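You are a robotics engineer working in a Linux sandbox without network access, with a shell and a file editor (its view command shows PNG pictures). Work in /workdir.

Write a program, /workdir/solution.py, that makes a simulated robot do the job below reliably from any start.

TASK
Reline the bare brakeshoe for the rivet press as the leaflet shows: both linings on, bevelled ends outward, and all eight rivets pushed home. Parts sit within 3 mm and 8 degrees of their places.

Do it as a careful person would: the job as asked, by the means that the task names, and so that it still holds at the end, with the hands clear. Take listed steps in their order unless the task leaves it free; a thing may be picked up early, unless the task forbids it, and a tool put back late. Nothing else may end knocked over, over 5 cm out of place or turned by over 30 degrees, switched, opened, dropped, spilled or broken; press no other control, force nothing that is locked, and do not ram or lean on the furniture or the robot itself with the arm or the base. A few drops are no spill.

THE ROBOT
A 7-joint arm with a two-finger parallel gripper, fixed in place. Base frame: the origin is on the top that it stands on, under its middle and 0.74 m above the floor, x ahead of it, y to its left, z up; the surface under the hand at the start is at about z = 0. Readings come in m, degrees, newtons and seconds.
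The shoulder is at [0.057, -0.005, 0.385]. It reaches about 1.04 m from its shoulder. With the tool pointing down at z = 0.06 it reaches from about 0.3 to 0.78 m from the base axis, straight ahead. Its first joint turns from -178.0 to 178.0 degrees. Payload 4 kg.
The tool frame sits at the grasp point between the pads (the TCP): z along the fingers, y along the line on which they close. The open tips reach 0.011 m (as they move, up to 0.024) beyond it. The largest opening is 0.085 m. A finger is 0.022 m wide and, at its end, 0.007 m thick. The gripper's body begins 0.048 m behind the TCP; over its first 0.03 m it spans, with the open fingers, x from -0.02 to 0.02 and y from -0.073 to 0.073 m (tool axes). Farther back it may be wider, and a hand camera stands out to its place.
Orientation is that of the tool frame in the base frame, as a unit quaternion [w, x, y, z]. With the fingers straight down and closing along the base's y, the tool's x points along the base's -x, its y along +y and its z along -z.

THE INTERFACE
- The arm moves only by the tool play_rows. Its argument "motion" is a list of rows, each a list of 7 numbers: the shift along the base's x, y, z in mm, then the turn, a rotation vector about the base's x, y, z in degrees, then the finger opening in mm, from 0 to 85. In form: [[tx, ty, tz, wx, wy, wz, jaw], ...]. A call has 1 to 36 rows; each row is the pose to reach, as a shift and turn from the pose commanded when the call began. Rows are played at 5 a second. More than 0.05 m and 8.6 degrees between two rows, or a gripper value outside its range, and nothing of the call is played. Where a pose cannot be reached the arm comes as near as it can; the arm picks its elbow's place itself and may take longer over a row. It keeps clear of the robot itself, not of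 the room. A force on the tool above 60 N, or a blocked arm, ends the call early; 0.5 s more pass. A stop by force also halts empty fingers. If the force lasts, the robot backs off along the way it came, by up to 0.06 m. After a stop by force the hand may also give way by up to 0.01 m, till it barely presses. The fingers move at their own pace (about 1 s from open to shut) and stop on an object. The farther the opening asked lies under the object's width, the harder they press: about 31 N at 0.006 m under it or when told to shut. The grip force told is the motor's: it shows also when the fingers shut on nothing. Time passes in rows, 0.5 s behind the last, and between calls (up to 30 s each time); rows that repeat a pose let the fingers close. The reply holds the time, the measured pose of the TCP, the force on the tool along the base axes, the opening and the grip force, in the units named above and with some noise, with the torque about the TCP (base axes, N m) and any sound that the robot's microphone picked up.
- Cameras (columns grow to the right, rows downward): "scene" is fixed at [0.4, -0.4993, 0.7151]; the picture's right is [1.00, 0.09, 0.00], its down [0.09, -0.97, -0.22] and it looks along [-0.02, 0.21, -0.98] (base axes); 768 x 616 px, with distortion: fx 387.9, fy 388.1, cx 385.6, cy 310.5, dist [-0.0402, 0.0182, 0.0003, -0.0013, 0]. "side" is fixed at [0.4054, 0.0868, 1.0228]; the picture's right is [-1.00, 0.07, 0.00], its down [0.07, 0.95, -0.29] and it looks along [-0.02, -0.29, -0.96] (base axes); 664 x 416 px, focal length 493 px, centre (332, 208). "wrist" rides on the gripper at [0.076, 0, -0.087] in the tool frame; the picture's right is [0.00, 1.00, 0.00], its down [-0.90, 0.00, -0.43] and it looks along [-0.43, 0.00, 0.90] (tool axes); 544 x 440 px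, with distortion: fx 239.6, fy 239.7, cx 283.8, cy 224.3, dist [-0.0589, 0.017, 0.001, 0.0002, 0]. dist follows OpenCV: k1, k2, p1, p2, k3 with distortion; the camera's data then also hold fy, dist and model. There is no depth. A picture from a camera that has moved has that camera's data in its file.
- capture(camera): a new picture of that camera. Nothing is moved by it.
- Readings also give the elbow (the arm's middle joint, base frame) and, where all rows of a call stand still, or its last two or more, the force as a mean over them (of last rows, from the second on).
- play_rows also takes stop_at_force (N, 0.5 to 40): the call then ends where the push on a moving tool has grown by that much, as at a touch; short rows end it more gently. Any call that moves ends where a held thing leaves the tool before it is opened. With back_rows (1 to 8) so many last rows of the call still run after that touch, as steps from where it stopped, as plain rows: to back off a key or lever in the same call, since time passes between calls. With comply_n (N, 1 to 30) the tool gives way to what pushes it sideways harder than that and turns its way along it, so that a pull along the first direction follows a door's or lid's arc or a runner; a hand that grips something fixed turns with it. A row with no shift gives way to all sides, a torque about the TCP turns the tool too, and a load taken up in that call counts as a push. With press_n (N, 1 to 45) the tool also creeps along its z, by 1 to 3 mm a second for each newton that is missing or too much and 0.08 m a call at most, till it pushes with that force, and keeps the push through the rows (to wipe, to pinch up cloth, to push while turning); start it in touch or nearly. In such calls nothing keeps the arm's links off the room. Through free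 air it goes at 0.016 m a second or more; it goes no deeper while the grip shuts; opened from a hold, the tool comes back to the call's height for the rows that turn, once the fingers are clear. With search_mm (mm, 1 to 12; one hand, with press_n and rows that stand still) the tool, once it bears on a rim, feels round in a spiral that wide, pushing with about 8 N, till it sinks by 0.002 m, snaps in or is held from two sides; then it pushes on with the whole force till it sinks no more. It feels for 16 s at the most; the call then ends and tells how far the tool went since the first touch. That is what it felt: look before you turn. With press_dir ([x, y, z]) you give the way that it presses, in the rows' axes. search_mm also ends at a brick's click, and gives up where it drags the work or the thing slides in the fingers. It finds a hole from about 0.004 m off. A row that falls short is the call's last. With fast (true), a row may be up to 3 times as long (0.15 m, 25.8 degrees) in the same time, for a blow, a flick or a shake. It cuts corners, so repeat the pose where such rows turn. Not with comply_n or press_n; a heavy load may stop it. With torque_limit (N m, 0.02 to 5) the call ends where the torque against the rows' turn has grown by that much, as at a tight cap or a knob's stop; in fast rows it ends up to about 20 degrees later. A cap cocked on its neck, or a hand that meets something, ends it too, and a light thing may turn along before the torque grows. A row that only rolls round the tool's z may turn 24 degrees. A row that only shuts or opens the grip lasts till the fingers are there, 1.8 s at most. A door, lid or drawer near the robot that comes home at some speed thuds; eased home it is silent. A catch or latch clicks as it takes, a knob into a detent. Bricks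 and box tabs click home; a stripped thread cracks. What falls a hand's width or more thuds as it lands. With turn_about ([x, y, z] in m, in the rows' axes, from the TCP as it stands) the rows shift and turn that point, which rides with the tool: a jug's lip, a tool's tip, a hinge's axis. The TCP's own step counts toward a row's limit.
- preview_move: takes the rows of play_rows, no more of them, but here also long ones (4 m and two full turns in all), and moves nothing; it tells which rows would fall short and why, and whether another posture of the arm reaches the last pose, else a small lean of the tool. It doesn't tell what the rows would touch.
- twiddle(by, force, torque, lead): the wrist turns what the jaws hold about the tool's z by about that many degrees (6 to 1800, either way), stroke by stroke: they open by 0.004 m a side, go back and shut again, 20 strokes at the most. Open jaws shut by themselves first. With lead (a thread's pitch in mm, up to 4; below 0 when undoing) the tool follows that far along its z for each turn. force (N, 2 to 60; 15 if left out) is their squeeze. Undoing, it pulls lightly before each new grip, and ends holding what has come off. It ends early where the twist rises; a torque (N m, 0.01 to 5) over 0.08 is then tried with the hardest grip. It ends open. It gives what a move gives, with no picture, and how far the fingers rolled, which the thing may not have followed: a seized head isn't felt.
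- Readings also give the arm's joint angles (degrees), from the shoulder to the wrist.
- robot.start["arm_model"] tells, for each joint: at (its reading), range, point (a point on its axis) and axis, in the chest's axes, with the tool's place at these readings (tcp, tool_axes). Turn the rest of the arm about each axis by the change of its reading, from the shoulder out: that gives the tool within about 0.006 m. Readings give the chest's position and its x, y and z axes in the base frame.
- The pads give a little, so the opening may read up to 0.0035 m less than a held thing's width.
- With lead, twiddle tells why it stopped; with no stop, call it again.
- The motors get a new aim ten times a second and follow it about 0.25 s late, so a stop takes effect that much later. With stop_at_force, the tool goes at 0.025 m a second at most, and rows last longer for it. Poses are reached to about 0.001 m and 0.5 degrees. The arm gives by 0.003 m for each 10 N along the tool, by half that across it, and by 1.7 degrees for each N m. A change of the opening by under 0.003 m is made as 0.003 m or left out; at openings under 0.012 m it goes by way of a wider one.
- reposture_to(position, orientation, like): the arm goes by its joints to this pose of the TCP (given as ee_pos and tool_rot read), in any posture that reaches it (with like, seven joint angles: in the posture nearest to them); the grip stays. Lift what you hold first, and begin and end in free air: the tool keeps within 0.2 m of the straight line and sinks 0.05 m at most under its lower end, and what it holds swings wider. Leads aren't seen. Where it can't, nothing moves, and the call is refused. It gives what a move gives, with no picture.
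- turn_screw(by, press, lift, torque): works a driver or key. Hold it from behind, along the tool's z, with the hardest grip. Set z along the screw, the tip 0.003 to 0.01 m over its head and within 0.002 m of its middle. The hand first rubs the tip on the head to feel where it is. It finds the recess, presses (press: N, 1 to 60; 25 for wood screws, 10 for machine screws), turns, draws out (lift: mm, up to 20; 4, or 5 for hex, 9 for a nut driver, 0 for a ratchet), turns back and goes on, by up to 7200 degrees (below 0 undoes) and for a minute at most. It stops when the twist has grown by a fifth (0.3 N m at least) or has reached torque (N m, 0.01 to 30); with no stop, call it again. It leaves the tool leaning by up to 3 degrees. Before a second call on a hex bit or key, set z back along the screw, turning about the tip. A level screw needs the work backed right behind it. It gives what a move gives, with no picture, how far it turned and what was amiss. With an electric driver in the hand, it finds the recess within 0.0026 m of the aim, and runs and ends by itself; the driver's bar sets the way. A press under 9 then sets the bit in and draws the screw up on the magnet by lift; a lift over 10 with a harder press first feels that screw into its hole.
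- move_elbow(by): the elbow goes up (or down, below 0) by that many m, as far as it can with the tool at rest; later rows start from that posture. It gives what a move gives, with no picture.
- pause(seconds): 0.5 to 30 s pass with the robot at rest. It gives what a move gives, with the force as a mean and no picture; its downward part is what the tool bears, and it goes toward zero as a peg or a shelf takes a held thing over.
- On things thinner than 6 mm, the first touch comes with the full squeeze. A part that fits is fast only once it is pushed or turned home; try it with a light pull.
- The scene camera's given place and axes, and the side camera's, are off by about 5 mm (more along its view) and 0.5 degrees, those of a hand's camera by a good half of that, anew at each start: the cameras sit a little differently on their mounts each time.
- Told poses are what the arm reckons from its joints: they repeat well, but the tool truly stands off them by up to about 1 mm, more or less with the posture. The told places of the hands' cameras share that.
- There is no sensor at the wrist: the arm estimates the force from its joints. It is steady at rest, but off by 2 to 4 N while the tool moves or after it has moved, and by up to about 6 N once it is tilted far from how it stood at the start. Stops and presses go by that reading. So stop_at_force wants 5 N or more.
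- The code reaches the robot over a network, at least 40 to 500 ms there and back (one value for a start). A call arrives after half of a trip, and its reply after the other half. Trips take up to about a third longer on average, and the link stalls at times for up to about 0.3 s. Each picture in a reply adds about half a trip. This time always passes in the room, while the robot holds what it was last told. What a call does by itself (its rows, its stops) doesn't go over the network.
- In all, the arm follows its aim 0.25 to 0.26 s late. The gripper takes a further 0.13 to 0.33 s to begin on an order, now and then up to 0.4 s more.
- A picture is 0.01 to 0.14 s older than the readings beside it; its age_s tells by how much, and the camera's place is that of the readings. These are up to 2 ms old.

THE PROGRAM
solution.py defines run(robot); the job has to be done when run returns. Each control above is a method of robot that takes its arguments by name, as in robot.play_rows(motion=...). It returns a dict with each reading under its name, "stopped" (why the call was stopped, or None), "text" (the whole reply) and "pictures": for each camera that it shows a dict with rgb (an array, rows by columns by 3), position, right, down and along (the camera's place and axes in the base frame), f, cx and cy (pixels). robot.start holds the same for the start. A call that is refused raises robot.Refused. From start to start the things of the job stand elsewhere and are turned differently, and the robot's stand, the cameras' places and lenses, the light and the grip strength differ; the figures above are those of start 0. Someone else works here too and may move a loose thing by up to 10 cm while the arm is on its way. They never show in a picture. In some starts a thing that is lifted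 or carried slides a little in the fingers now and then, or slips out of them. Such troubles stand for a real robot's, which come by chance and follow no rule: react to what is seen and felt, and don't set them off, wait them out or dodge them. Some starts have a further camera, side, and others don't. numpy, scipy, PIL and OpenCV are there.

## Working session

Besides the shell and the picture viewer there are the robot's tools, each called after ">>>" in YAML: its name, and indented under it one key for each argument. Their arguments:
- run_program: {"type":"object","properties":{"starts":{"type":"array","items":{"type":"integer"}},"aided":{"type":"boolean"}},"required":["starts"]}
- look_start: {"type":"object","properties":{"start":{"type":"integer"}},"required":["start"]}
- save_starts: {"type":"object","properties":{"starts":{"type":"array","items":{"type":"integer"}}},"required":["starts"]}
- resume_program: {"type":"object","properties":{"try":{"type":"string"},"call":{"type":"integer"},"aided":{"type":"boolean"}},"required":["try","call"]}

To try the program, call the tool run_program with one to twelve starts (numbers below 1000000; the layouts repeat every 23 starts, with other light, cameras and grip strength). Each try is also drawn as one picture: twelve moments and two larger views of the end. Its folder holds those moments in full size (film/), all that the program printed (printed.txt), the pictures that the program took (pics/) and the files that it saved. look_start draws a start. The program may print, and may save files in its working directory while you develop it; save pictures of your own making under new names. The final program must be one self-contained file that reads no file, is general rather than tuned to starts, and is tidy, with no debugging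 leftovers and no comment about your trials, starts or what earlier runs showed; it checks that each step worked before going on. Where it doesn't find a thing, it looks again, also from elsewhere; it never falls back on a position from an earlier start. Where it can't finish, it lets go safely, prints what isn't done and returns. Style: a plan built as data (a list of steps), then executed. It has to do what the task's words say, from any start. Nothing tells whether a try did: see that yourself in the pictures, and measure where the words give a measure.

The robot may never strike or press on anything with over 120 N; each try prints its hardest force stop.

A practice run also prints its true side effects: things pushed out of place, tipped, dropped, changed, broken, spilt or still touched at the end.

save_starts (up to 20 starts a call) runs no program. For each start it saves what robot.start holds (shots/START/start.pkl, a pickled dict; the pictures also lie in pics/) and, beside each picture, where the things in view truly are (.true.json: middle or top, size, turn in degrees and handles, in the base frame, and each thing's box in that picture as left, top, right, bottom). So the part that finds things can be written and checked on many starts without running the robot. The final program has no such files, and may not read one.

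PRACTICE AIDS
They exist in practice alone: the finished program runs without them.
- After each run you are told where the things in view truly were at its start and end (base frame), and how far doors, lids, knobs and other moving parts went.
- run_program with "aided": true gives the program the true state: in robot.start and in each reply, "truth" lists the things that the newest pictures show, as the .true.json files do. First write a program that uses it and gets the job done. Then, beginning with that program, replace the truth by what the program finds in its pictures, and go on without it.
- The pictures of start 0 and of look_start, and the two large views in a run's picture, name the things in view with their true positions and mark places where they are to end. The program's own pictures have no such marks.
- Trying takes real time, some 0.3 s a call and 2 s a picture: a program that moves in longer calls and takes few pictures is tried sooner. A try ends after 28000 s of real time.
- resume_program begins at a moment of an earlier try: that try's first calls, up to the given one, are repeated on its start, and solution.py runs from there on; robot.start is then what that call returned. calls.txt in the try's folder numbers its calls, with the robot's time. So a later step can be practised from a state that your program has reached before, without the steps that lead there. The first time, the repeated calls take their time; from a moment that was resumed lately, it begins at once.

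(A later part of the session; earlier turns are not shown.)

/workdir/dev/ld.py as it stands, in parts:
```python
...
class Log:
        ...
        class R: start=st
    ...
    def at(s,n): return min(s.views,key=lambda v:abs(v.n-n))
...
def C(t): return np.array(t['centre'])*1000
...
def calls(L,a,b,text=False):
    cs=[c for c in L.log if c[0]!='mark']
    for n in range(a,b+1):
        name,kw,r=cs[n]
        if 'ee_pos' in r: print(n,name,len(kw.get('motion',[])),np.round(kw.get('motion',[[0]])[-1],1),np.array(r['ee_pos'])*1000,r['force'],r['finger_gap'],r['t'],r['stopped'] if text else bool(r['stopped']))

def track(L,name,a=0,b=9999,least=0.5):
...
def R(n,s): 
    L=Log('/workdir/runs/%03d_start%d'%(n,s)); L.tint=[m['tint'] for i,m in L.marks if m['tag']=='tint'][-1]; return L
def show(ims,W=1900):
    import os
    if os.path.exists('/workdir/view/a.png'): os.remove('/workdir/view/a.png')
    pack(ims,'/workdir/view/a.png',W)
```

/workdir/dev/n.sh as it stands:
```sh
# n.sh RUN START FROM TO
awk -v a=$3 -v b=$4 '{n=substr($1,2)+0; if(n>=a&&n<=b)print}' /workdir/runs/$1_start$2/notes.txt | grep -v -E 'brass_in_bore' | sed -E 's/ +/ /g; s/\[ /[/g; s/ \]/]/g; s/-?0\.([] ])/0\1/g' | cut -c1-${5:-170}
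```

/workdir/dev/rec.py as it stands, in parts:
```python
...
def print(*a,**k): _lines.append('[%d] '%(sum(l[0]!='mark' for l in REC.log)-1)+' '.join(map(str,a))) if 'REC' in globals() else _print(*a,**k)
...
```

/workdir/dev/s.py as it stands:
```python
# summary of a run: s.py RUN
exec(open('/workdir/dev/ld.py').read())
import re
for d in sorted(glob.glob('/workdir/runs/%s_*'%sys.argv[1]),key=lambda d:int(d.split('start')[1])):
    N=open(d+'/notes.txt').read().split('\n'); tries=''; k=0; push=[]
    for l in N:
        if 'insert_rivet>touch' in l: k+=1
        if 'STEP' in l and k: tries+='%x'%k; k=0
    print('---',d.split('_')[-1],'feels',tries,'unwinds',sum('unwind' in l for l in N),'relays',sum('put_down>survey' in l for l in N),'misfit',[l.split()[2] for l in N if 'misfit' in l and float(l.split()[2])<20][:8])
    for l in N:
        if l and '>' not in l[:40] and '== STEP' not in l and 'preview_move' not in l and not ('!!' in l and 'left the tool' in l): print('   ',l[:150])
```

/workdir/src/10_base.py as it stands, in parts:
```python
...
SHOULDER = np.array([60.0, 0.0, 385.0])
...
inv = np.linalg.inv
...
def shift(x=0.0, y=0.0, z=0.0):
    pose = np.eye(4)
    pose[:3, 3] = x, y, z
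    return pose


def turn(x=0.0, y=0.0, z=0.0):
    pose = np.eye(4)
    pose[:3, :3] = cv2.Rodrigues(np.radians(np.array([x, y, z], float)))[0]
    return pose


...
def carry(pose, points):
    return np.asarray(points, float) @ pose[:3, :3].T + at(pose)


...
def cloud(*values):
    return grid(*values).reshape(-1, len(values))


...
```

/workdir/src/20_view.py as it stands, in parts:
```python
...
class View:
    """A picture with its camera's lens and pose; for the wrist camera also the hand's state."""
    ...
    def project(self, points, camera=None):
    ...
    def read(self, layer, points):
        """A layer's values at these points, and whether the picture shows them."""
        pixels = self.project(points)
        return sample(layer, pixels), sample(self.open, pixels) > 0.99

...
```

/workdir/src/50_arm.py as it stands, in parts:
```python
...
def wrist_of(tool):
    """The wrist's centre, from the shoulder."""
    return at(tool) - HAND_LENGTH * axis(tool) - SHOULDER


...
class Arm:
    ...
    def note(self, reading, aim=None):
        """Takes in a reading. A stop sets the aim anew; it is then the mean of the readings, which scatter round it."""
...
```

>>> run_program:
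  starts: [2,3,8,12]
  aided: true

```text
start 2: the program ran to its end; ended at 452 s after 308 calls; force stops 0; side effects: none; picture: runs/012_start2/film.png
truly, at the start (base frame, m): brake lining middle [0.185, 0.515, 0.017], turned 14.0 degrees; lining rivet middle [0.402, 0.624, 0.024], turned -171.0 degrees; lining rivet middle [0.295, 0.539, 0.024], turned 26.0 degrees; lining rivet middle [0.313, 0.592, 0.024], turned -179.0 degrees; lining rivet middle [0.395, 0.53, 0.024], turned -176.0 degrees; brake lining middle [0.23, 0.016, 0.023], turned -90.0 degrees; lining rivet middle [0.409, 0.025, 0.024], turned 31.0 degrees; lining rivet middle [0.309, -0.041, 0.024], turned -135.0 degrees; lining rivet middle [0.404, -0.067, 0.024], turned -178.0 degrees; lining rivet middle [0.337, 0.055, 0.017], turned -81.0 degrees; lining leaflet middle [0.559, 0.271, 0.133], turned -90.0 degrees; bare brakeshoe middle [0.265, 0.28, 0.054], turned -90.0 degrees; lining board middle [0.305, 0.28, 0.011], turned -90.0 degrees
truly, at the end (base frame, m): brake lining middle [0.264, 0.343, 0.081], turned 90.0 degrees; lining rivet middle [0.28, 0.312, 0.088], turned -169.0 degrees; lining rivet middle [0.28, 0.37, 0.064], turned 9.0 degrees; lining rivet middle [0.25, 0.37, 0.064], turned -151.0 degrees; lining rivet middle [0.25, 0.312, 0.088], turned -147.0 degrees; brake lining middle [0.264, 0.217, 0.081], turned -90.0 degrees; lining rivet middle [0.409, 0.025, 0.024], turned 31.0 degrees; lining rivet middle [0.309, -0.041, 0.024], turned -134.0 degrees; lining rivet middle [0.404, -0.067, 0.024], turned -178.0 degrees; lining rivet middle [0.337, 0.055, 0.017], turned -81.0 degrees; lining leaflet middle [0.559, 0.271, 0.133], turned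 -90.0 degrees; bare brakeshoe middle [0.265, 0.28, 0.054], turned -90.0 degrees; lining board middle [0.305, 0.28, 0.011], turned -90.0 degrees

start 3: the program ran to its end; ended at 787 s after 479 calls; force stops 0; side effects: none; picture: runs/012_start3/film.png
truly, at the start (base frame, m): brake lining middle [0.241, 0.513, 0.023], turned -104.0 degrees; lining rivet middle [0.416, 0.54, 0.024], turned -63.0 degrees; lining rivet middle [0.442, 0.502, 0.024], turned -139.0 degrees; lining rivet middle [0.378, 0.613, 0.024], turned 180.0 degrees; lining rivet middle [0.343, 0.649, 0.012], turned 94.0 degrees; brake lining middle [0.23, 0.016, 0.023], turned -90.0 degrees; lining rivet middle [0.458, -0.02, 0.005], turned 53.0 degrees; lining rivet middle [0.45, 0.015, 0.012], turned 4.0 degrees; lining rivet middle [0.334, 0.007, 0.024], turned -137.0 degrees; lining rivet middle [0.324, -0.053, 0.024], turned 19.0 degrees; lining leaflet middle [0.582, 0.293, 0.133], turned -90.0 degrees; bare brakeshoe middle [0.265, 0.28, 0.054], turned -90.0 degrees; lining board middle [0.305, 0.28, 0.011], turned -90.0 degrees
truly, at the end (base frame, m): brake lining middle [0.265, 0.343, 0.081], turned 90.0 degrees; lining rivet middle [0.25, 0.313, 0.088], turned -33.0 degrees; lining rivet middle [0.28, 0.313, 0.088], turned -171.0 degrees; lining rivet middle [0.28, 0.37, 0.064], turned 29.0 degrees; lining rivet middle [0.25, 0.37, 0.064], turned 108.0 degrees; brake lining middle [0.265, 0.217, 0.081], turned -90.0 degrees; lining rivet middle [0.458, -0.02, 0.005], turned 53.0 degrees; lining rivet middle [0.25, 0.248, 0.088], turned 33.0 degrees; lining rivet middle [0.25, 0.19, 0.064], turned -77.0 degrees; lining rivet middle [0.28, 0.248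, 0.088], turned 33.0 degrees; lining leaflet middle [0.582, 0.293, 0.133], turned -90.0 degrees; bare brakeshoe middle [0.265, 0.28, 0.054], turned -90.0 degrees; lining board middle [0.305, 0.28, 0.011], turned -90.0 degrees

start 8: the program ran to its end; ended at 941 s after 587 calls; force stops 0; side effects: none; picture: runs/012_start8/film.png
truly, at the start (base frame, m): brake lining middle [0.213, 0.626, 0.023], turned 30.0 degrees; lining rivet middle [0.401, 0.619, 0.024], turned -51.0 degrees; lining rivet middle [0.305, 0.68, 0.024], turned 93.0 degrees; lining rivet middle [0.443, 0.663, 0.024], turned 85.0 degrees; lining rivet middle [0.351, 0.669, 0.024], turned 58.0 degrees; brake lining middle [0.236, 0.098, 0.023], turned 93.0 degrees; lining rivet middle [0.387, 0.067, 0.024], turned 99.0 degrees; lining rivet middle [0.454, 0.019, 0.012], turned -20.0 degrees; lining rivet middle [0.363, -0.016, 0.024], turned 150.0 degrees; lining rivet middle [0.319, -0.002, 0.024], turned 149.0 degrees; bare brakeshoe middle [0.265, 0.33, 0.054], turned -90.0 degrees
truly, at the end (base frame, m): brake lining middle [0.264, 0.393, 0.081], turned 90.0 degrees; lining rivet middle [0.249, 0.363, 0.088], turned -33.0 degrees; lining rivet middle [0.28, 0.42, 0.064], turned 77.0 degrees; lining rivet middle [0.25, 0.42, 0.064], turned 77.0 degrees; lining rivet middle [0.28, 0.363, 0.088], turned 56.0 degrees; brake lining middle [0.265, 0.267, 0.081], turned -90.0 degrees; lining rivet middle [0.28, 0.298, 0.088], turned 125.0 degrees; lining rivet middle [0.28, 0.241, 0.064], turned 51.0 degrees; lining rivet middle [0.25, 0.24, 0.065], turned 129.0 degrees; lining rivet middle [0.25, 0.297, 0.088], turned 150.0 degrees; bare brakeshoe middle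 [0.265, 0.33, 0.054], turned -90.0 degrees

start 12: the program ran to its end; ended at 639 s after 396 calls; force stops 0; side effects: none; picture: runs/012_start12/film.png
truly, at the start (base frame, m): brake lining middle [0.153, 0.561, 0.017], turned 117.0 degrees; lining rivet middle [0.379, 0.602, 0.024], turned 141.0 degrees; lining rivet middle [0.272, 0.603, 0.024], turned -152.0 degrees; lining rivet middle [0.357, 0.651, 0.005], turned 169.0 degrees; lining rivet middle [0.334, 0.603, 0.024], turned 145.0 degrees; brake lining middle [0.23, 0.016, 0.023], turned -90.0 degrees; lining rivet middle [0.405, 0.039, 0.024], turned -47.0 degrees; lining rivet middle [0.335, 0.021, 0.024], turned 158.0 degrees; lining rivet middle [0.404, -0.057, 0.024], turned 146.0 degrees; lining rivet middle [0.331, -0.07, 0.024], turned -178.0 degrees; bare brakeshoe middle [0.265, 0.28, 0.054], turned -90.0 degrees; lining board middle [0.305, 0.28, 0.011], turned -90.0 degrees; lining leaflet middle [0.567, 0.293, 0.133], turned -90.0 degrees
truly, at the end (base frame, m): brake lining middle [0.265, 0.343, 0.081], turned 90.0 degrees; lining rivet middle [0.28, 0.313, 0.088], turned 131.0 degrees; lining rivet middle [0.25, 0.313, 0.088], turned -124.0 degrees; lining rivet middle [0.25, 0.37, 0.064], turned -103.0 degrees; lining rivet middle [0.28, 0.37, 0.064], turned 151.0 degrees; brake lining middle [0.265, 0.217, 0.081], turned -90.0 degrees; lining rivet middle [0.28, 0.248, 0.088], turned -26.0 degrees; lining rivet middle [0.25, 0.191, 0.064], turned 129.0 degrees; lining rivet middle [0.25, 0.248, 0.088], turned 120.0 degrees; lining rivet middle [0.28, 0.191, 0.064], turned -151.0 degrees; bare brakeshoe middle [0.265, 0.28, 0.054], turned -90.0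 degrees; lining board middle [0.305, 0.28, 0.011], turned -90.0 degrees; lining leaflet middle [0.567, 0.293, 0.133], turned -90.0 degrees
```

```bash
cd /workdir && python dev/s.py 012
```

```text
--- start2 feels 1111 unwinds 1 relays 0 misfit ['0.72', '2.54', '2.78', '1.20', '1.82', '2.57', '2.67', '2.50']
    [172] lay lining right: the lining does not lie on its holes
    [174] lay lining right: it found no way there; nothing moved
    [212] lay lining right: the lining does not lie on its holes
    [260] lay lining right: the lining does not lie on its holes
    [304] lay lining right: the lining does not lie on its holes
    [307] Not done: lay lining right, insert rivet 1 right, push rivet 1 right, insert rivet 2 right, push rivet 2 right, insert rivet 3 right, push rivet
--- start3 feels 1111113 unwinds 1 relays 0 misfit ['0.46', '1.04', '0.93', '1.13', '0.47']
    [98] insert rivet 2 left: the lining is not where it was
    [145] insert rivet 2 left: stopped in row 4: the held thing left the tool; the commanded pose is now the measured one
    [170] insert rivet 2 left: the lining is not where it was
    [220] insert rivet 2 left: the rivet has shifted in the fingers
    [416]   !! play_rows 684.4 stopped in row 16: the arm was blocked (forearm on something outside); the commanded pose is now the measured one []
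    [416] insert rivet 4 right: stopped in row 16: the arm was blocked (forearm on something outside); the commanded pose is now the measured one
    [431]   !! play_rows 708.9 stopped in row 22: the arm was blocked (forearm on something outside); the commanded pose is now the measured one []
    [431] insert rivet 4 right: stopped in row 22: the arm was blocked (forearm on something outside); the commanded pose is now the measured one
    [446]   !! play_rows 733.1 stopped in row 21: the arm was blocked (forearm on something outside); the commanded pose is now the measured one []
    [446] insert rivet 4 right: stopped in row 21: the arm was blocked (forearm on something outside); the commanded pose is now the measured one
    [461]   !! play_rows 756.8 stopped in row 21: the arm was blocked (hand on something outside); the commanded pose is now the measured one []
    [461] insert rivet 4 right: stopped in row 21: the arm was blocked (hand on something outside); the commanded pose is now the measured one
    [476]   !! play_rows 780.1 stopped in row 21: the arm was blocked (hand on something outside); the commanded pose is now the measured one []
    [476] insert rivet 4 right: stopped in row 21: the arm was blocked (hand on something outside); the commanded pose is now the measured one
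    [477]   !! play_rows 781.4 stopped in row 4: the arm was blocked (hand on something outside); the commanded pose is now the measured one []
    [479] Not done: insert rivet 4 right, push rivet 4 right, check side right, check side left
--- start8 feels 1111c1112 unwinds 3 relays 0 misfit ['5.39', '0.45', '1.60', '1.64', '1.11', '3.97', '1.42', '0.64']
    [56] lay lining left: stopped in row 6: the held thing left the tool; the commanded pose is now the measured one
    [148] insert rivet 3 left: stopped in row 4: the held thing left the tool; the commanded pose is now the measured one
    [229] lay lining right: the lining does not lie on its holes
    [292] insert rivet 1 left: the rivet has shifted in the fingers
    [405] insert rivet 1 left: the rivet does not find its hole
    [587] The shoe is relined.
--- start12 feels 61121111 unwinds 2 relays 2 misfit ['1.09', '2.42', '1.11', '1.22', '1.58']
    [259] lay lining right: the lining does not lie on its holes
    [261] lay lining right: it found no way there; nothing moved
    [395] The shoe is relined.
```

```bash
cd /workdir && sh dev/n.sh 012 3 408 479 220 | grep -E 'choose|preview|unwind'; python - <<'EOF'
exec(open('dev/ld.py').read())
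L=R(12,3); cs=[c for c in L.log if c[0]!='mark']
for n in (416,431,446,461,476):
    nm,kw,r=cs[n]; L.arm.note(r); print(n,r['ee_pos'],r['joint angles'],r['elbow'],'wrist',wrist_of(L.arm.tool)+SHOULDER,r['force'])
fs=sorted(glob.glob('runs/012_start3/film/*')); print(fs[-3:])
show([np.array(Image.open(f))[...,:3] for f in fs[-2:]]+[L.views[0].rgb],2400)
EOF
```

```text
[414] fetch>choose rivet at [300.9 203.3 4.7] tilt 85 cost 15.4 lam -47 w12 stop (array([0 , 112. , 33.5]), np.float64(0.0)) j [-2. 73. 0 66. 1. 79. 1.]
[429] fetch>choose rivet at [301. 203.2 5.4] tilt 83 cost 18.1 lam -45 w12 stop (array([0 , 112. , 33.5]), np.float64(0.0)) j [-2. 73. 0 67. 1. 79. 1.]
[444] fetch>choose rivet at [300.6 202.8 6.] tilt 83 cost 19.7 lam -45 w12 stop (array([0 , 112. , 33.5]), np.float64(0.0)) j [-2. 73. 0 67. 1. 79. 1.]
[459] fetch>choose rivet at [300.7 203.1 5.9] tilt 84 cost 21.8 lam -46 w12 stop (array([0 , 112. , 33.5]), np.float64(0.0)) j [-2. 73. 0 67. 1. 79. 1.]
[474] fetch>choose rivet at [300.7 202.9 5.7] tilt 84 cost 23.9 lam -46 w12 stop (array([0 , 112. , 33.5]), np.float64(0.0)) j [-2. 73. 0 67. 1. 79. 1.]
416 [0.4278, 0.0162, 0.1729] [-8.8, 50.7, -17.7, 86.9, 10.0, 77.0, 2.7] [0.3801, -0.0552, 0.6529] wrist [594.51  14.8  433.66] [-0.8, 1.8, -0.9]
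431 [0.4408, -0.0107, 0.1717] [-7.1, 49.2, -10.7, 86.6, 8.0, 75.1, 21.9] [0.3751, -0.045, 0.6601] wrist [595.22  -6.95 439.9 ] [-1.1, -0.1, -0.7]
446 [0.4332, -0.0147, 0.1737] [-4.2, 49.3, -5.2, 86.5, 4.7, 76.5, 26.2] [0.3768, -0.029, 0.6601] wrist [597.17  -9.73 436.15] [-2.5, -0.5, -0.3]
461 [0.4385, -0.0169, 0.1715] [-2.3, 49.1, -0.8, 86.3, 1.6, 75.7, 30.0] [0.378, -0.0181, 0.6602] wrist [598.48 -15.87 436.44] [-2.7, 0.6, -1.6]
476 [0.45, -0.016, 0.1705] [0.2, 50.2, 2.8, 83.7, -0.3, 77.2, 32.9] [0.3842, -0.0039, 0.6538] wrist [609.83 -12.5  435.51] [-2.3, -0.8, -0.3]
['runs/012_start3/film/09_610s.png', 'runs/012_start3/film/10_677s.png', 'runs/012_start3/film/11_787s.png']
```

View /workdir/view/a.png

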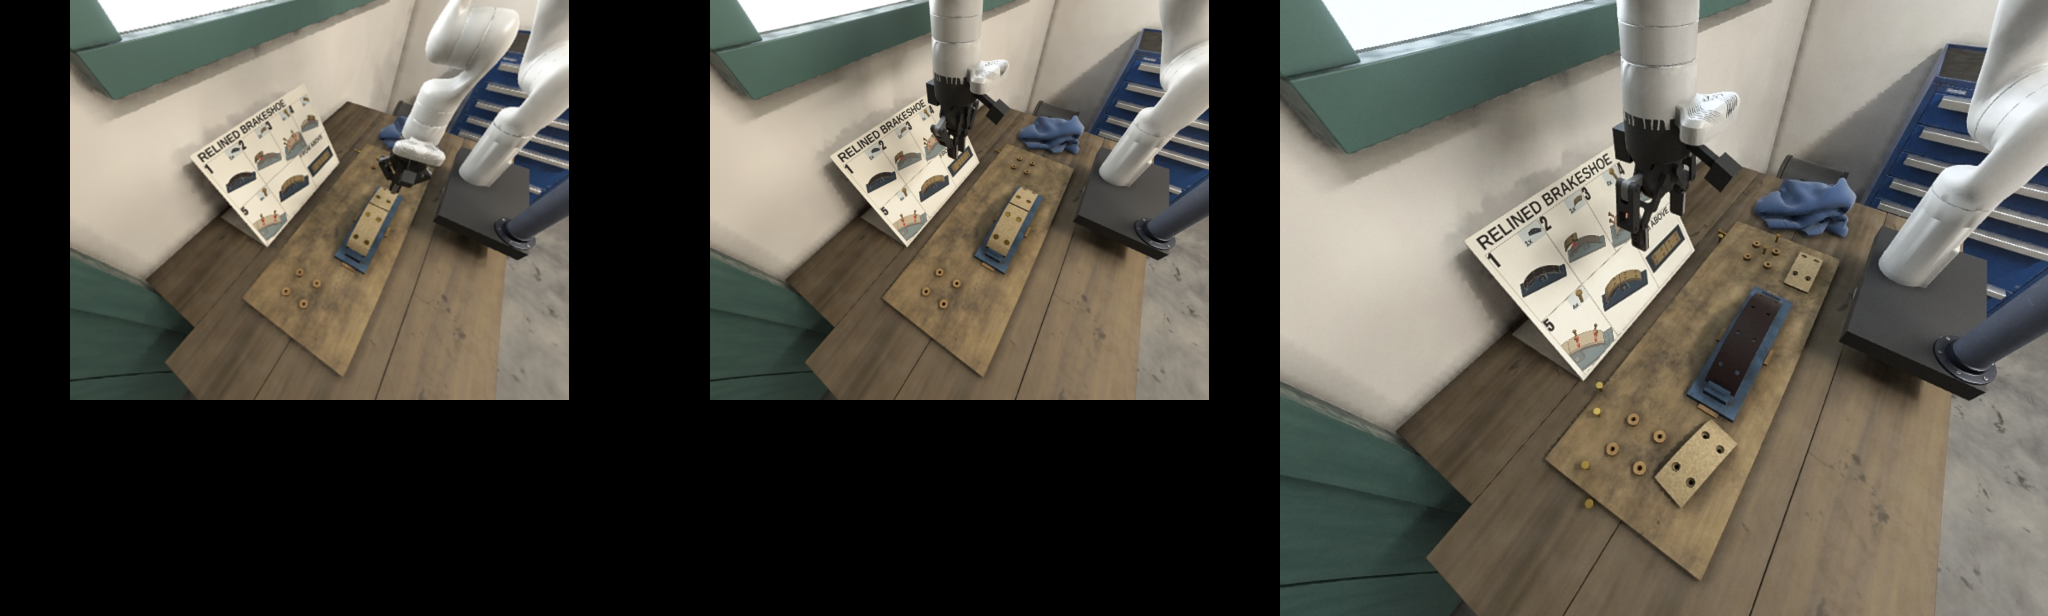

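```bash
cd /workdir && cat > dev/t11.py <<'EOF'
exec(open('dev/ld.py').read())
import json
ims=[]
for n in (0,1,3,5,8,13,16,20):
    T=[]
    for f in glob.glob('shots/%d/pics/*.true.json'%n):
        j=json.load(open(f)); T+=[t for t in (j if isinstance(j,list) else j.get('things')) if 'centre' in t]
    s=[t for t in T if 'brakeshoe' in t['name']][0]; B=shift(*C(s)[:2])@turn(z=s['yaw'])
    st=pickle.load(open('shots/%d/start.pkl'%n,'rb')); print(n,at(inv(B)),list(st['pictures']))
    for k in [c for c in ('side','scene') if c in st['pictures']][:1]:
        v=View(st['pictures'][k]); im=np.ascontiguousarray(v.rgb.astype(np.uint8))
        for P,col in ((cloud(range(-600,601,20),(385,),(430,)),(255,0,0)),(cloud(range(-600,601,20),(450,),(0,)),(255,255,0)),(cloud((-540,),range(-300,451,20),(0,)),(0,255,255))):
            for a in v.project(carry(B,P)): cv2.circle(im,tuple(a.astype(int).tolist()),2,col,-1)
        ims.append(cv2.resize(im,None,fx=480/im.shape[1],fy=480/im.shape[1],interpolation=cv2.INTER_AREA))
show(ims,1920)
EOF
python dev/t11.py
```

```text
0 [ 380. -265.    0.] ['scene', 'wrist', 'side']
1 [ 379.72 -265.17    0.  ] ['scene', 'wrist', 'side']
3 [ 280. -265.    0.] ['scene', 'wrist', 'side']
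5 [ 380. -265.    0.] ['scene', 'wrist', 'side']
8 [ 330. -265.    0.] ['scene', 'wrist', 'side']
13 [ 280.01 -264.46    0.  ] ['scene', 'wrist', 'side']
16 [ 430. -215.    0.] ['scene', 'wrist', 'side']
20 [ 330. -265.    0.] ['scene', 'wrist', 'side']
```

View /workdir/view/a.png

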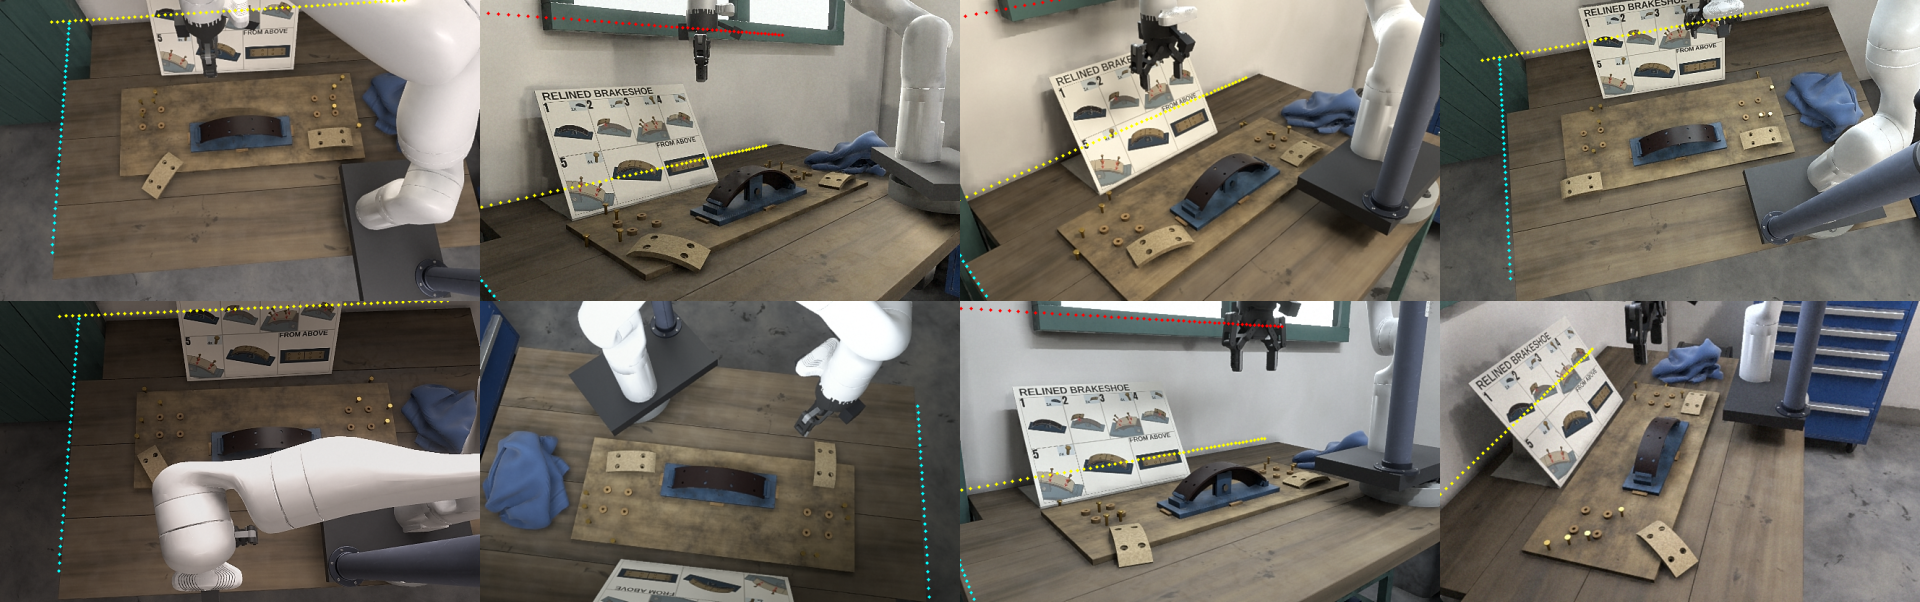

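```bash
cd /workdir && sh dev/n.sh 012 2 148 176 200 | tail -16; sh dev/n.sh 012 12 236 262 200 | tail -15; python - <<'EOF'
exec(open('dev/ld.py').read())
L=R(12,2); track(L,'brake lin',158,172); cs=[c for c in L.log if c[0]!='mark']; calls(L,161,166)
for n in (171,173,174):
    nm,kw,r=cs[n]; print(n,nm,r.get('ee_pos'),r.get('joint angles'))
L=R(12,12); track(L,'brake lin',245,259); cs=[c for c in L.log if c[0]!='mark']
for n in (258,260,261):
    nm,kw,r=cs[n]; print(n,nm,r.get('ee_pos'),r.get('joint angles'))
EOF
```

```text
[148] confirm_lining>fit_edges [-0.1 -0.8 0.2] [-0.1 -0.1 0.2] sup 0.81
[148] == STEP lay lining right t=218
[148] fetch>choose lining at [263.8 -33.6 37.6] tilt 1 cost 10.0 lam 40 w56 stop None j [-52. 62. 0 136. -58. 28. 22.]
[152] refit>fit_edges [1. -0.3 0] [0.6 0.4 0] sup 0.90
[154] pick_up>touch False left 0.1
[155] pick_up>grip 44 gap 55.9
[159] refit_held>fit_edges [-0.4 -0.2 -0.8] [-0.1 -0.1 0] sup 0.92
[159] confirm_shoe>fit_edges [-0.1 -1. 0] [0 0 0.2] sup 0.35
[162] refit_held>fit_edges [0.2 0 0] [0 -0.1 0] sup 0.92
[164] lower>touch True left 10.3
[172] check_side>fit_lining [-1.4 -0.8 2.1] [0.2 -0.9 0.4] sup 0.89 lead 0.26
[172] confirm_shoe>fit_edges [0 0.9 0] [0 0 0.2] sup 0.63
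[172] check_side>misfit 2.54 2.37
[172] lay lining right: the lining does not lie on its holes
[174] lay lining right: it found no way there; nothing moved
[236] confirm_lining>fit_edges [-0.2 -0.5 0.2] [-0.1 0.1 0.1] sup 0.82
[236] == STEP lay lining right t=379
[236] fetch>choose lining at [264.3 -35. 34.3] tilt 0 cost 8.2 lam 41 w56 stop None j [-51. 63. 0 137. -64. 28. 29.]
[239] refit>fit_edges [1.1 0.6 1.8] [0.4 0.6 0] sup 0.88
[241] pick_up>touch False left 0.1
[242] pick_up>grip 44 gap 55.9
[246] refit_held>fit_edges [-0.3 -0.1 -0.8] [-0.2 -0.2 0] sup 0.95
[246] confirm_shoe>fit_edges [1.6 -0.9 0] [0 0 0.4] sup 0.30
[249] refit_held>fit_edges [-0.1 0 0] [0 0.1 0] sup 0.93
[251] lower>touch True left 11.8
[259] check_side>fit_lining [1.3 0.8 5.6] [0 -1.9 0.3] sup 0.91 lead 0.25
[259] confirm_shoe>fit_edges [-0.1 1.1 0] [0 0 0] sup 0.58
[259] check_side>misfit 2.42 6.88
[259] lay lining right: the lining does not lie on its holes
[261] lay lining right: it found no way there; nothing moved
158 play_rows brake lining [ 62.  84. 133.] 23 -90.0
161 play_rows brake lining [68. -2. 94.] 23 -90.0
163 play_rows brake lining [66. -2. 87.] 23 -90.0
164 play_rows brake lining [63. -1. 81.] 23 -90.0
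161 play_rows 6 [-85.6  -6.3 -39.5   0.1  -0.1   0.1  44. ] [263.4 168.5 102.1] [1.8, -0.1, -1.1] 0.0559 239.5 False
163 play_rows 2 [ 0.1  2.9 -6.5  0.1 -0.   0.  44. ] [263.3 171.1  95.1] [0.6, 1.0, -0.1] 0.0559 240.6 False
164 play_rows 8 [  0.    6.7 -15.6  -0.    0.   -0.   44. ] [264.  173.8  89. ] [1.0, 0.1, 0.3] 0.0559 242.2 True
165 play_rows 3 [ 0.  0.  0. -0.  0. -0. 67.] [264.  173.8  89. ] [1.0, 0.3, 0.6] 0.0676 243.8 False
166 play_rows 4 [  0.1 -10.9  25.8  -0.    0.   -0.   67. ] [263.9 163.  115. ] [0.8, 1.3, -0.7] 0.0676 245.2 False
171 play_rows [0.2112, 0.2598, 0.1674] [134.9, 52.9, 72.3, 135.6, -46.8, 29.9, -97.1]
173 play_rows [0.2016, 0.2551, 0.1931] [140.3, 51.3, 79.4, 135.5, -41.3, 34.8, -100.0]
174 play_rows [0.0605, 0.3003, 0.2397] [149.5, 43.8, 93.8, 128.7, -49.4, 65.2, -94.7]
245 play_rows brake lining [ 63.  85. 134.] 22 -90.0
248 play_rows brake lining [70.  0. 94.] 23 -90.0
250 play_rows brake lining [68.  0. 87.] 22 -89.0
251 play_rows brake lining [66.  0. 83.] 21 -89.0
252 play_rows brake lining [66.  0. 82.] 21 -90.0
258 play_rows [0.2072, 0.2597, 0.1684] [136.4, 54.1, 74.5, 136.1, -49.4, 31.4, -94.1]
260 play_rows [0.1989, 0.2553, 0.1942] [141.5, 52.5, 81.4, 135.8, -43.6, 36.1, -97.1]
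261 play_rows [0.0571, 0.3001, 0.2402] [150.0, 43.6, 94.0, 128.8, -49.5, 65.3, -94.6]
```

```bash
cd /workdir && wc -l src/*.py dev/* 2>/dev/null | tail -40 && cat src/10_base.py src/50_arm.py
```

```text
   160 src/10_base.py
   255 src/20_view.py
    65 src/30_shoe.py
   163 src/40_parts.py
    40 src/45_things.py
   170 src/50_arm.py
   291 src/60_bench.py
   444 src/70_job.py
     1 dev/build.sh
    14 dev/dump.py
    36 dev/e1.py
    35 dev/e2.py
    45 dev/e3.py
    21 dev/e4.py
    16 dev/e5.py
    74 dev/ld.py
    27 dev/m1.py
    38 dev/m2.py
    22 dev/m3.py
    27 dev/m4.py
    12 dev/mont.py
     2 dev/n.sh
    26 dev/rec.py
    11 dev/s.py
     3 dev/sub.py
    13 dev/t1.py
    11 dev/t10.py
    15 dev/t11.py
    19 dev/t2.py
    26 dev/t3.py
    10 dev/t4.py
    11 dev/t5.py
    36 dev/t6.py
    11 dev/t7.py
    13 dev/t8.py
    21 dev/t9.py
    30 dev/trace.py
    53 dev/vis.py
    42 dev/xlib.py
  2309 total
"""Reline a brakeshoe: left lining, its four rivets, right lining, its four rivets.

Lengths are in mm and angles in degrees. A pose is a 4 x 4 matrix. The frames are:
  board   on the table under the shoe's middle; x along the shoe, y towards the leaflet
  lining  in the middle of its outer face; x towards the bevelled end, z outward
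  rivet   in the middle of its head; the shank runs along -z
"""
import copy
import itertools
from collections import Counter
from dataclasses import dataclass, replace

import cv2
import numpy as np
from scipy import ndimage
from scipy.spatial.transform import Rotation

# The parts
BOARD_X, BOARD_Y, BOARD_TOP = 360, (-100, 180), 12
CRADLE_X, CRADLE_Y, CRADLE_TOP = 150, 45, 24
SHOE_RADIUS, SHOE_TOP, HALF_WIDTH = 165, 95, 28
LINING_RADIUS, LINING_ARC, LINING_SEAT, LINING_RISE = 174, 22, 22.5, 22
BEVEL_START, BEVEL_RADIUS = 16.5, 168.2
HOLE_ARC, HOLE_Y, HOLE_RADIUS, BORE_RADIUS = 11, 15, 3.2, 6.55
HEAD_RADIUS, HEAD_HALF, SHANK_RADIUS, SHANK_END = 6, 1.5, 2.5, 21.5
RING_RADIUS, RING_TOP = 9.7, 21
RINGS = np.array([(x, y, RING_TOP) for x in (-291, -235, 235, 291) for y in (45, 97)], float)
LEAFLET_HALF, LEAFLET_LENGTH, LEAFLET_LEAN = 210, 305, 30

# The robot
SHOULDER = np.array([60.0, 0.0, 385.0])
UPPER_ARM, FOREARM, HAND_LENGTH = 420.8, 314.4, 309.5
NEAREST, FARTHEST = 252, 720
PAD_HALF, PAD_LENGTH = 11, 37.5
WIDE_OPEN = 85
STANDOFF = 28
FLOOR_DOUBT = 2.5
UP = np.array([0.0, 0.0, 1.0])
POINT_DOWN = np.diag([1.0, -1.0, -1.0, 1.0])


class Setback(Exception):
    """A step did not work this time."""


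# ---------------------------------------------------------------- geometry

inv = np.linalg.inv


def norm(v):
    return np.sqrt(np.square(v).sum(-1))


def unit(v):
    v = np.asarray(v, float)
    return v / np.maximum(norm(v), 1e-9)[..., None]


def wrap(angle):
    return (angle + 180) % 360 - 180


def sin(angle):
    return np.sin(np.radians(angle))


def cos(angle):
    return np.cos(np.radians(angle))


def bearing(v):
    return np.degrees(np.arctan2(v[1], v[0]))


def angle_between(a, b):
    return np.degrees(np.arccos(np.clip(unit(a) @ unit(b), -1, 1)))


def shift(x=0.0, y=0.0, z=0.0):
    pose = np.eye(4)
    pose[:3, 3] = x, y, z
    return pose


def turn(x=0.0, y=0.0, z=0.0):
    pose = np.eye(4)
    pose[:3, :3] = cv2.Rodrigues(np.radians(np.array([x, y, z], float)))[0]
    return pose


def turn_of(pose):
    return Rotation.from_matrix(pose[:3, :3]).as_rotvec(degrees=True)


def at(pose):
    return pose[:3, 3]


def axis(pose):
    return pose[:3, 2]


def carry(pose, points):
    return np.asarray(points, float) @ pose[:3, :3].T + at(pose)


def nudge(pose, change):
    """The pose shifted and turned in its own axes."""
    return pose @ shift(*change[:3]) @ turn(*change[3:])


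def swing(a, b):
    """The shortest turn that takes direction a to direction b, as a rotation vector."""
    return unit(np.cross(a, b)) * angle_between(a, b)


def between(start, goal, share):
    """The pose at this share of the direct way from start to goal."""
    rotation = turn(*turn_of(goal @ inv(start)) * share)
    return shift(*(at(start) + (at(goal) - at(start)) * share)) @ rotation @ shift(*-at(start)) @ start


def near(a, b, distance, angle=180):
    return norm(at(a) - at(b)) <= distance and norm(turn_of(a @ inv(b))) <= angle


def grid(*values):
    return np.stack(np.meshgrid(*values, indexing="ij"), -1).astype(float)


def cloud(*values):
    return grid(*values).reshape(-1, len(values))


def on_arc(radius, angle, y):
    return np.stack(np.broadcast_arrays(radius * sin(angle), y, radius * cos(angle)), -1).astype(float)


SHOE_AXIS = shift(z=SHOE_TOP - SHOE_RADIUS)


def lining_seat(side):
    """Where a lining belongs, in the board's frame; side is -1 (left) or 1 (right)."""
    return SHOE_AXIS @ turn(z=90 - 90 * side) @ turn(y=LINING_SEAT) @ shift(z=LINING_RADIUS)


def along_lining(angle, y=0.0):
    """A place on a lining's outer face, in the lining's frame."""
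    return shift(z=-LINING_RADIUS) @ turn(y=angle) @ shift(y=y, z=LINING_RADIUS)


BORES = [along_lining(a * HOLE_ARC, b * HOLE_Y) for a, b in ((-1, 1), (1, -1), (-1, -1), (1, 1))]


def tip_reach(gap):
    """How far the finger tips reach beyond the grasp point at this opening."""
    return np.sqrt(57.15 ** 2 - (gap / 2 - 5.7) ** 2) - 32.75


# ---------------------------------------------------------------- the arm

def wrist_of(tool):
    """The wrist's centre, from the shoulder."""
    return at(tool) - HAND_LENGTH * axis(tool) - SHOULDER


def attitude(tool):
    """The tool's lean from straight down (a rotation vector) and the bearing of its camera side."""
    lean = swing(-UP, axis(tool))
    return lean, bearing((turn(*-lean) @ tool)[:3, 0])


def tool_pose(place, lean, heading):
    return shift(*place) @ turn(*lean) @ turn(z=heading) @ POINT_DOWN


def plain_posture(tool):
    """Roughly the joint angles that reach a pose with the elbow up."""
    wrist = wrist_of(tool)
    span = np.clip(norm(wrist), NEAREST, FARTHEST)
    rise = np.degrees(np.arccos((UPPER_ARM ** 2 + span ** 2 - FOREARM ** 2) / (2 * UPPER_ARM * span)))
    elbow = np.degrees(np.arccos((span ** 2 - UPPER_ARM ** 2 - FOREARM ** 2) / (2 * UPPER_ARM * FOREARM)))
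    shoulder = angle_between(UP, wrist) - rise
    hand = turn(y=-shoulder - elbow) @ turn(z=-bearing(wrist)) @ tool
    roll = (bearing(axis(hand)) + 90) % 180 - 90
    bend = np.copysign(angle_between(UP, axis(hand)), axis(hand)[0])
    spin = bearing(-(turn(y=-bend) @ turn(z=-roll) @ hand)[:3, 0])
    return np.array([bearing(wrist), shoulder, 0, elbow, -roll, bend, -spin])


def winding(tool):
    """The bearing of the camera side, counted so that the wrist is wound least."""
    outward = bearing(wrist_of(tool))
    return outward + wrap(attitude(tool)[1] - outward)


def strain(tool):
    """How awkward a pose is for the arm: 0 if easy, infinite if out of reach."""
    span = norm(wrist_of(tool))
    if not NEAREST <= span <= FARTHEST:
        return np.inf
    bend, spin = plain_posture(tool)[5:]
    wound = abs(wrap(attitude(tool)[1] - bearing(wrist_of(tool))))
    if abs(bend) > 112 or wound > 160:
        return np.inf
    return (2 * ramp(-span, -NEAREST - 25, -NEAREST) + 2 * ramp(span, FARTHEST - 30, FARTHEST)
            + 2 * ramp(bend, 95, 112) + ramp(-bend, -12, 20) + 2 * ramp(max(wound, abs(spin)), 115, 160))


def within_reach(tool):
    """The pose, drawn level towards or away from the shoulder as far as the arm needs."""
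    wrist = wrist_of(tool)
    span = np.clip(norm(wrist), NEAREST, FARTHEST)
    level = np.sqrt(max(span ** 2 - wrist[2] ** 2, 0))
    return shift(*(unit(wrist[:2]) * level - wrist[:2])) @ tool


def aloft(tool):
    """An upright pose in free air and close to the robot, where the wrist is nearly straight."""
    return tool_pose((*(SHOULDER[:2] + 300 * unit(wrist_of(tool)[:2])), 240), (0, 0, 0), attitude(tool)[1])


def straight(start, goal, step=40.0):
    """Poses along the direct way from start to goal."""
    count = int(max(norm(at(goal) - at(start)) / step, norm(turn_of(goal @ inv(start))) / 8)) + 1
    return [between(start, goal, (k + 1) / count) for k in range(count)]


class Arm:
    """The robot's controls in terms of poses: tool is the pose that it reads, aim the one that it was told."""

    def __init__(self, robot):
        self.robot = robot
        self.note(robot.start)
        self.jaw = min(self.gap, WIDE_OPEN)
        self.cameras = list(robot.start["pictures"])
        self.mount = inv(self.tool) @ told_camera(robot.start["pictures"]["wrist"])

    def note(self, reading, aim=None):
        """Takes in a reading. A stop sets the aim anew; it is then the mean of the readings, which scatter round it."""
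        w, x, y, z = reading["tool_rot"]
        self.tool = shift(*np.array(reading["ee_pos"]) * 1000)
        self.tool[:3, :3] = Rotation.from_quat([x, y, z, w]).as_matrix()
        self.gap = reading["finger_gap"] * 1000
        self.joints = reading["joint angles"]
        self.stopped = reading["stopped"]
        if aim is None or self.stopped or not near(aim, self.tool, 2, 1.5):
            self.aim, self.readings = self.tool, 1
        else:
            self.readings = min(self.readings + 1, 8)
            self.aim = between(aim, self.tool, 1 / self.readings)

    def look(self, name="wrist"):
        picture = self.robot.capture(camera=name)["pictures"][name]
        return View(picture, self.tool, self.gap, self.mount) if name == "wrist" else View(picture)

    def rows(self, poses):
        rows, rotation = [], np.zeros(3)
        for pose in poses:
            short = turn_of(pose @ inv(self.aim))
            long = short - 360 * unit(short)
            rotation = short if norm(short - rotation) <= norm(long - rotation) else long
            rows.append(np.r_[at(pose) - at(self.aim), rotation, self.jaw].tolist())
        return rows

    def follow(self, poses, **options):
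        """Plays poses that lie close together. Tells whether they all were played."""
        while poses:
            rows = list(itertools.takewhile(lambda row: norm(row[3:6]) < 170, self.rows(poses[:35])))
            last, poses = poses[len(rows) - 1], poses[len(rows):]
            self.note(self.robot.play_rows(motion=rows + rows[-1:], **options), last)
            if not self.stopped and not near(self.tool, last, 1.4, 1):
                self.note(self.robot.pause(seconds=0.6), last)
            if self.stopped or not near(self.tool, last, 8, 6):
                return False
            if poses:
                poses = straight(self.aim, poses[0], 45) + poses[1:]
        return True

    def go(self, poses):
        if not self.follow(poses):
            raise Setback(self.stopped or "the arm fell short")

    def move(self, goal, step=10.0):
        self.go(straight(self.aim, goal, step))

    def touch(self, goal, force=6):
        """Goes slowly towards a pose till something is met. Gives the way that is left."""
        self.follow(straight(self.aim, goal, 2.5), stop_at_force=force)
        return norm(at(self.aim) - at(goal))

    def grip(self, opening):
        self.jaw = opening
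        self.follow([self.aim] * 2)

    def can_follow(self, poses):
        stride = len(poses) // 30 + 1
        reply = self.robot.preview_move(motion=self.rows(poses[::-1][::stride][::-1]))
        return "would fall short" not in reply["text"]

    def heading(self):
        """The bearing of the camera side, counted on as far as the wrist is wound."""
        outward = bearing(wrist_of(self.aim))
        wound = self.joints[6] + self.joints[4] * cos(self.joints[5])
        return outward + wound + wrap(attitude(self.aim)[1] - outward - wound)

    def twisted(self):
        return abs(self.joints[2]) > 60 or abs(self.joints[4]) > 125

    def route(self, goal, level):
        """Poses up to a height, across and down to a goal, with the camera turning round the outside."""
        first = np.r_[at(self.aim)[:2], max(level, at(self.aim)[2]), attitude(self.aim)[0], self.heading()]
        last = np.r_[at(goal)[:2], max(level, at(goal)[2]), attitude(goal)[0], winding(goal)]
        count = int(max(norm((last - first)[:3]) / 38, norm((last - first)[3:]) / 7.5)) + 2
        corners = straight(self.aim, tool_pose(first[:3], first[3:6], first[6]))
        corners += [tool_pose(s[:3], s[3:6], s[6]) for s in np.linspace(first, last, count)[1:]]
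        corners += straight(corners[-1], goal)
        poses = [self.aim]
        for corner in corners:
            poses += straight(poses[-1], within_reach(corner), 45)
        return poses[1:]

    def unwind(self, goal):
        """Goes to a pose in free air by the joints, into the plain posture."""
        x, y, z, w = Rotation.from_matrix(goal[:3, :3]).as_quat()
        self.note(self.robot.reposture_to(position=(at(goal) / 1000).tolist(), orientation=[float(v) for v in (w, x, y, z)],
                                          like=plain_posture(goal).tolist()))
```

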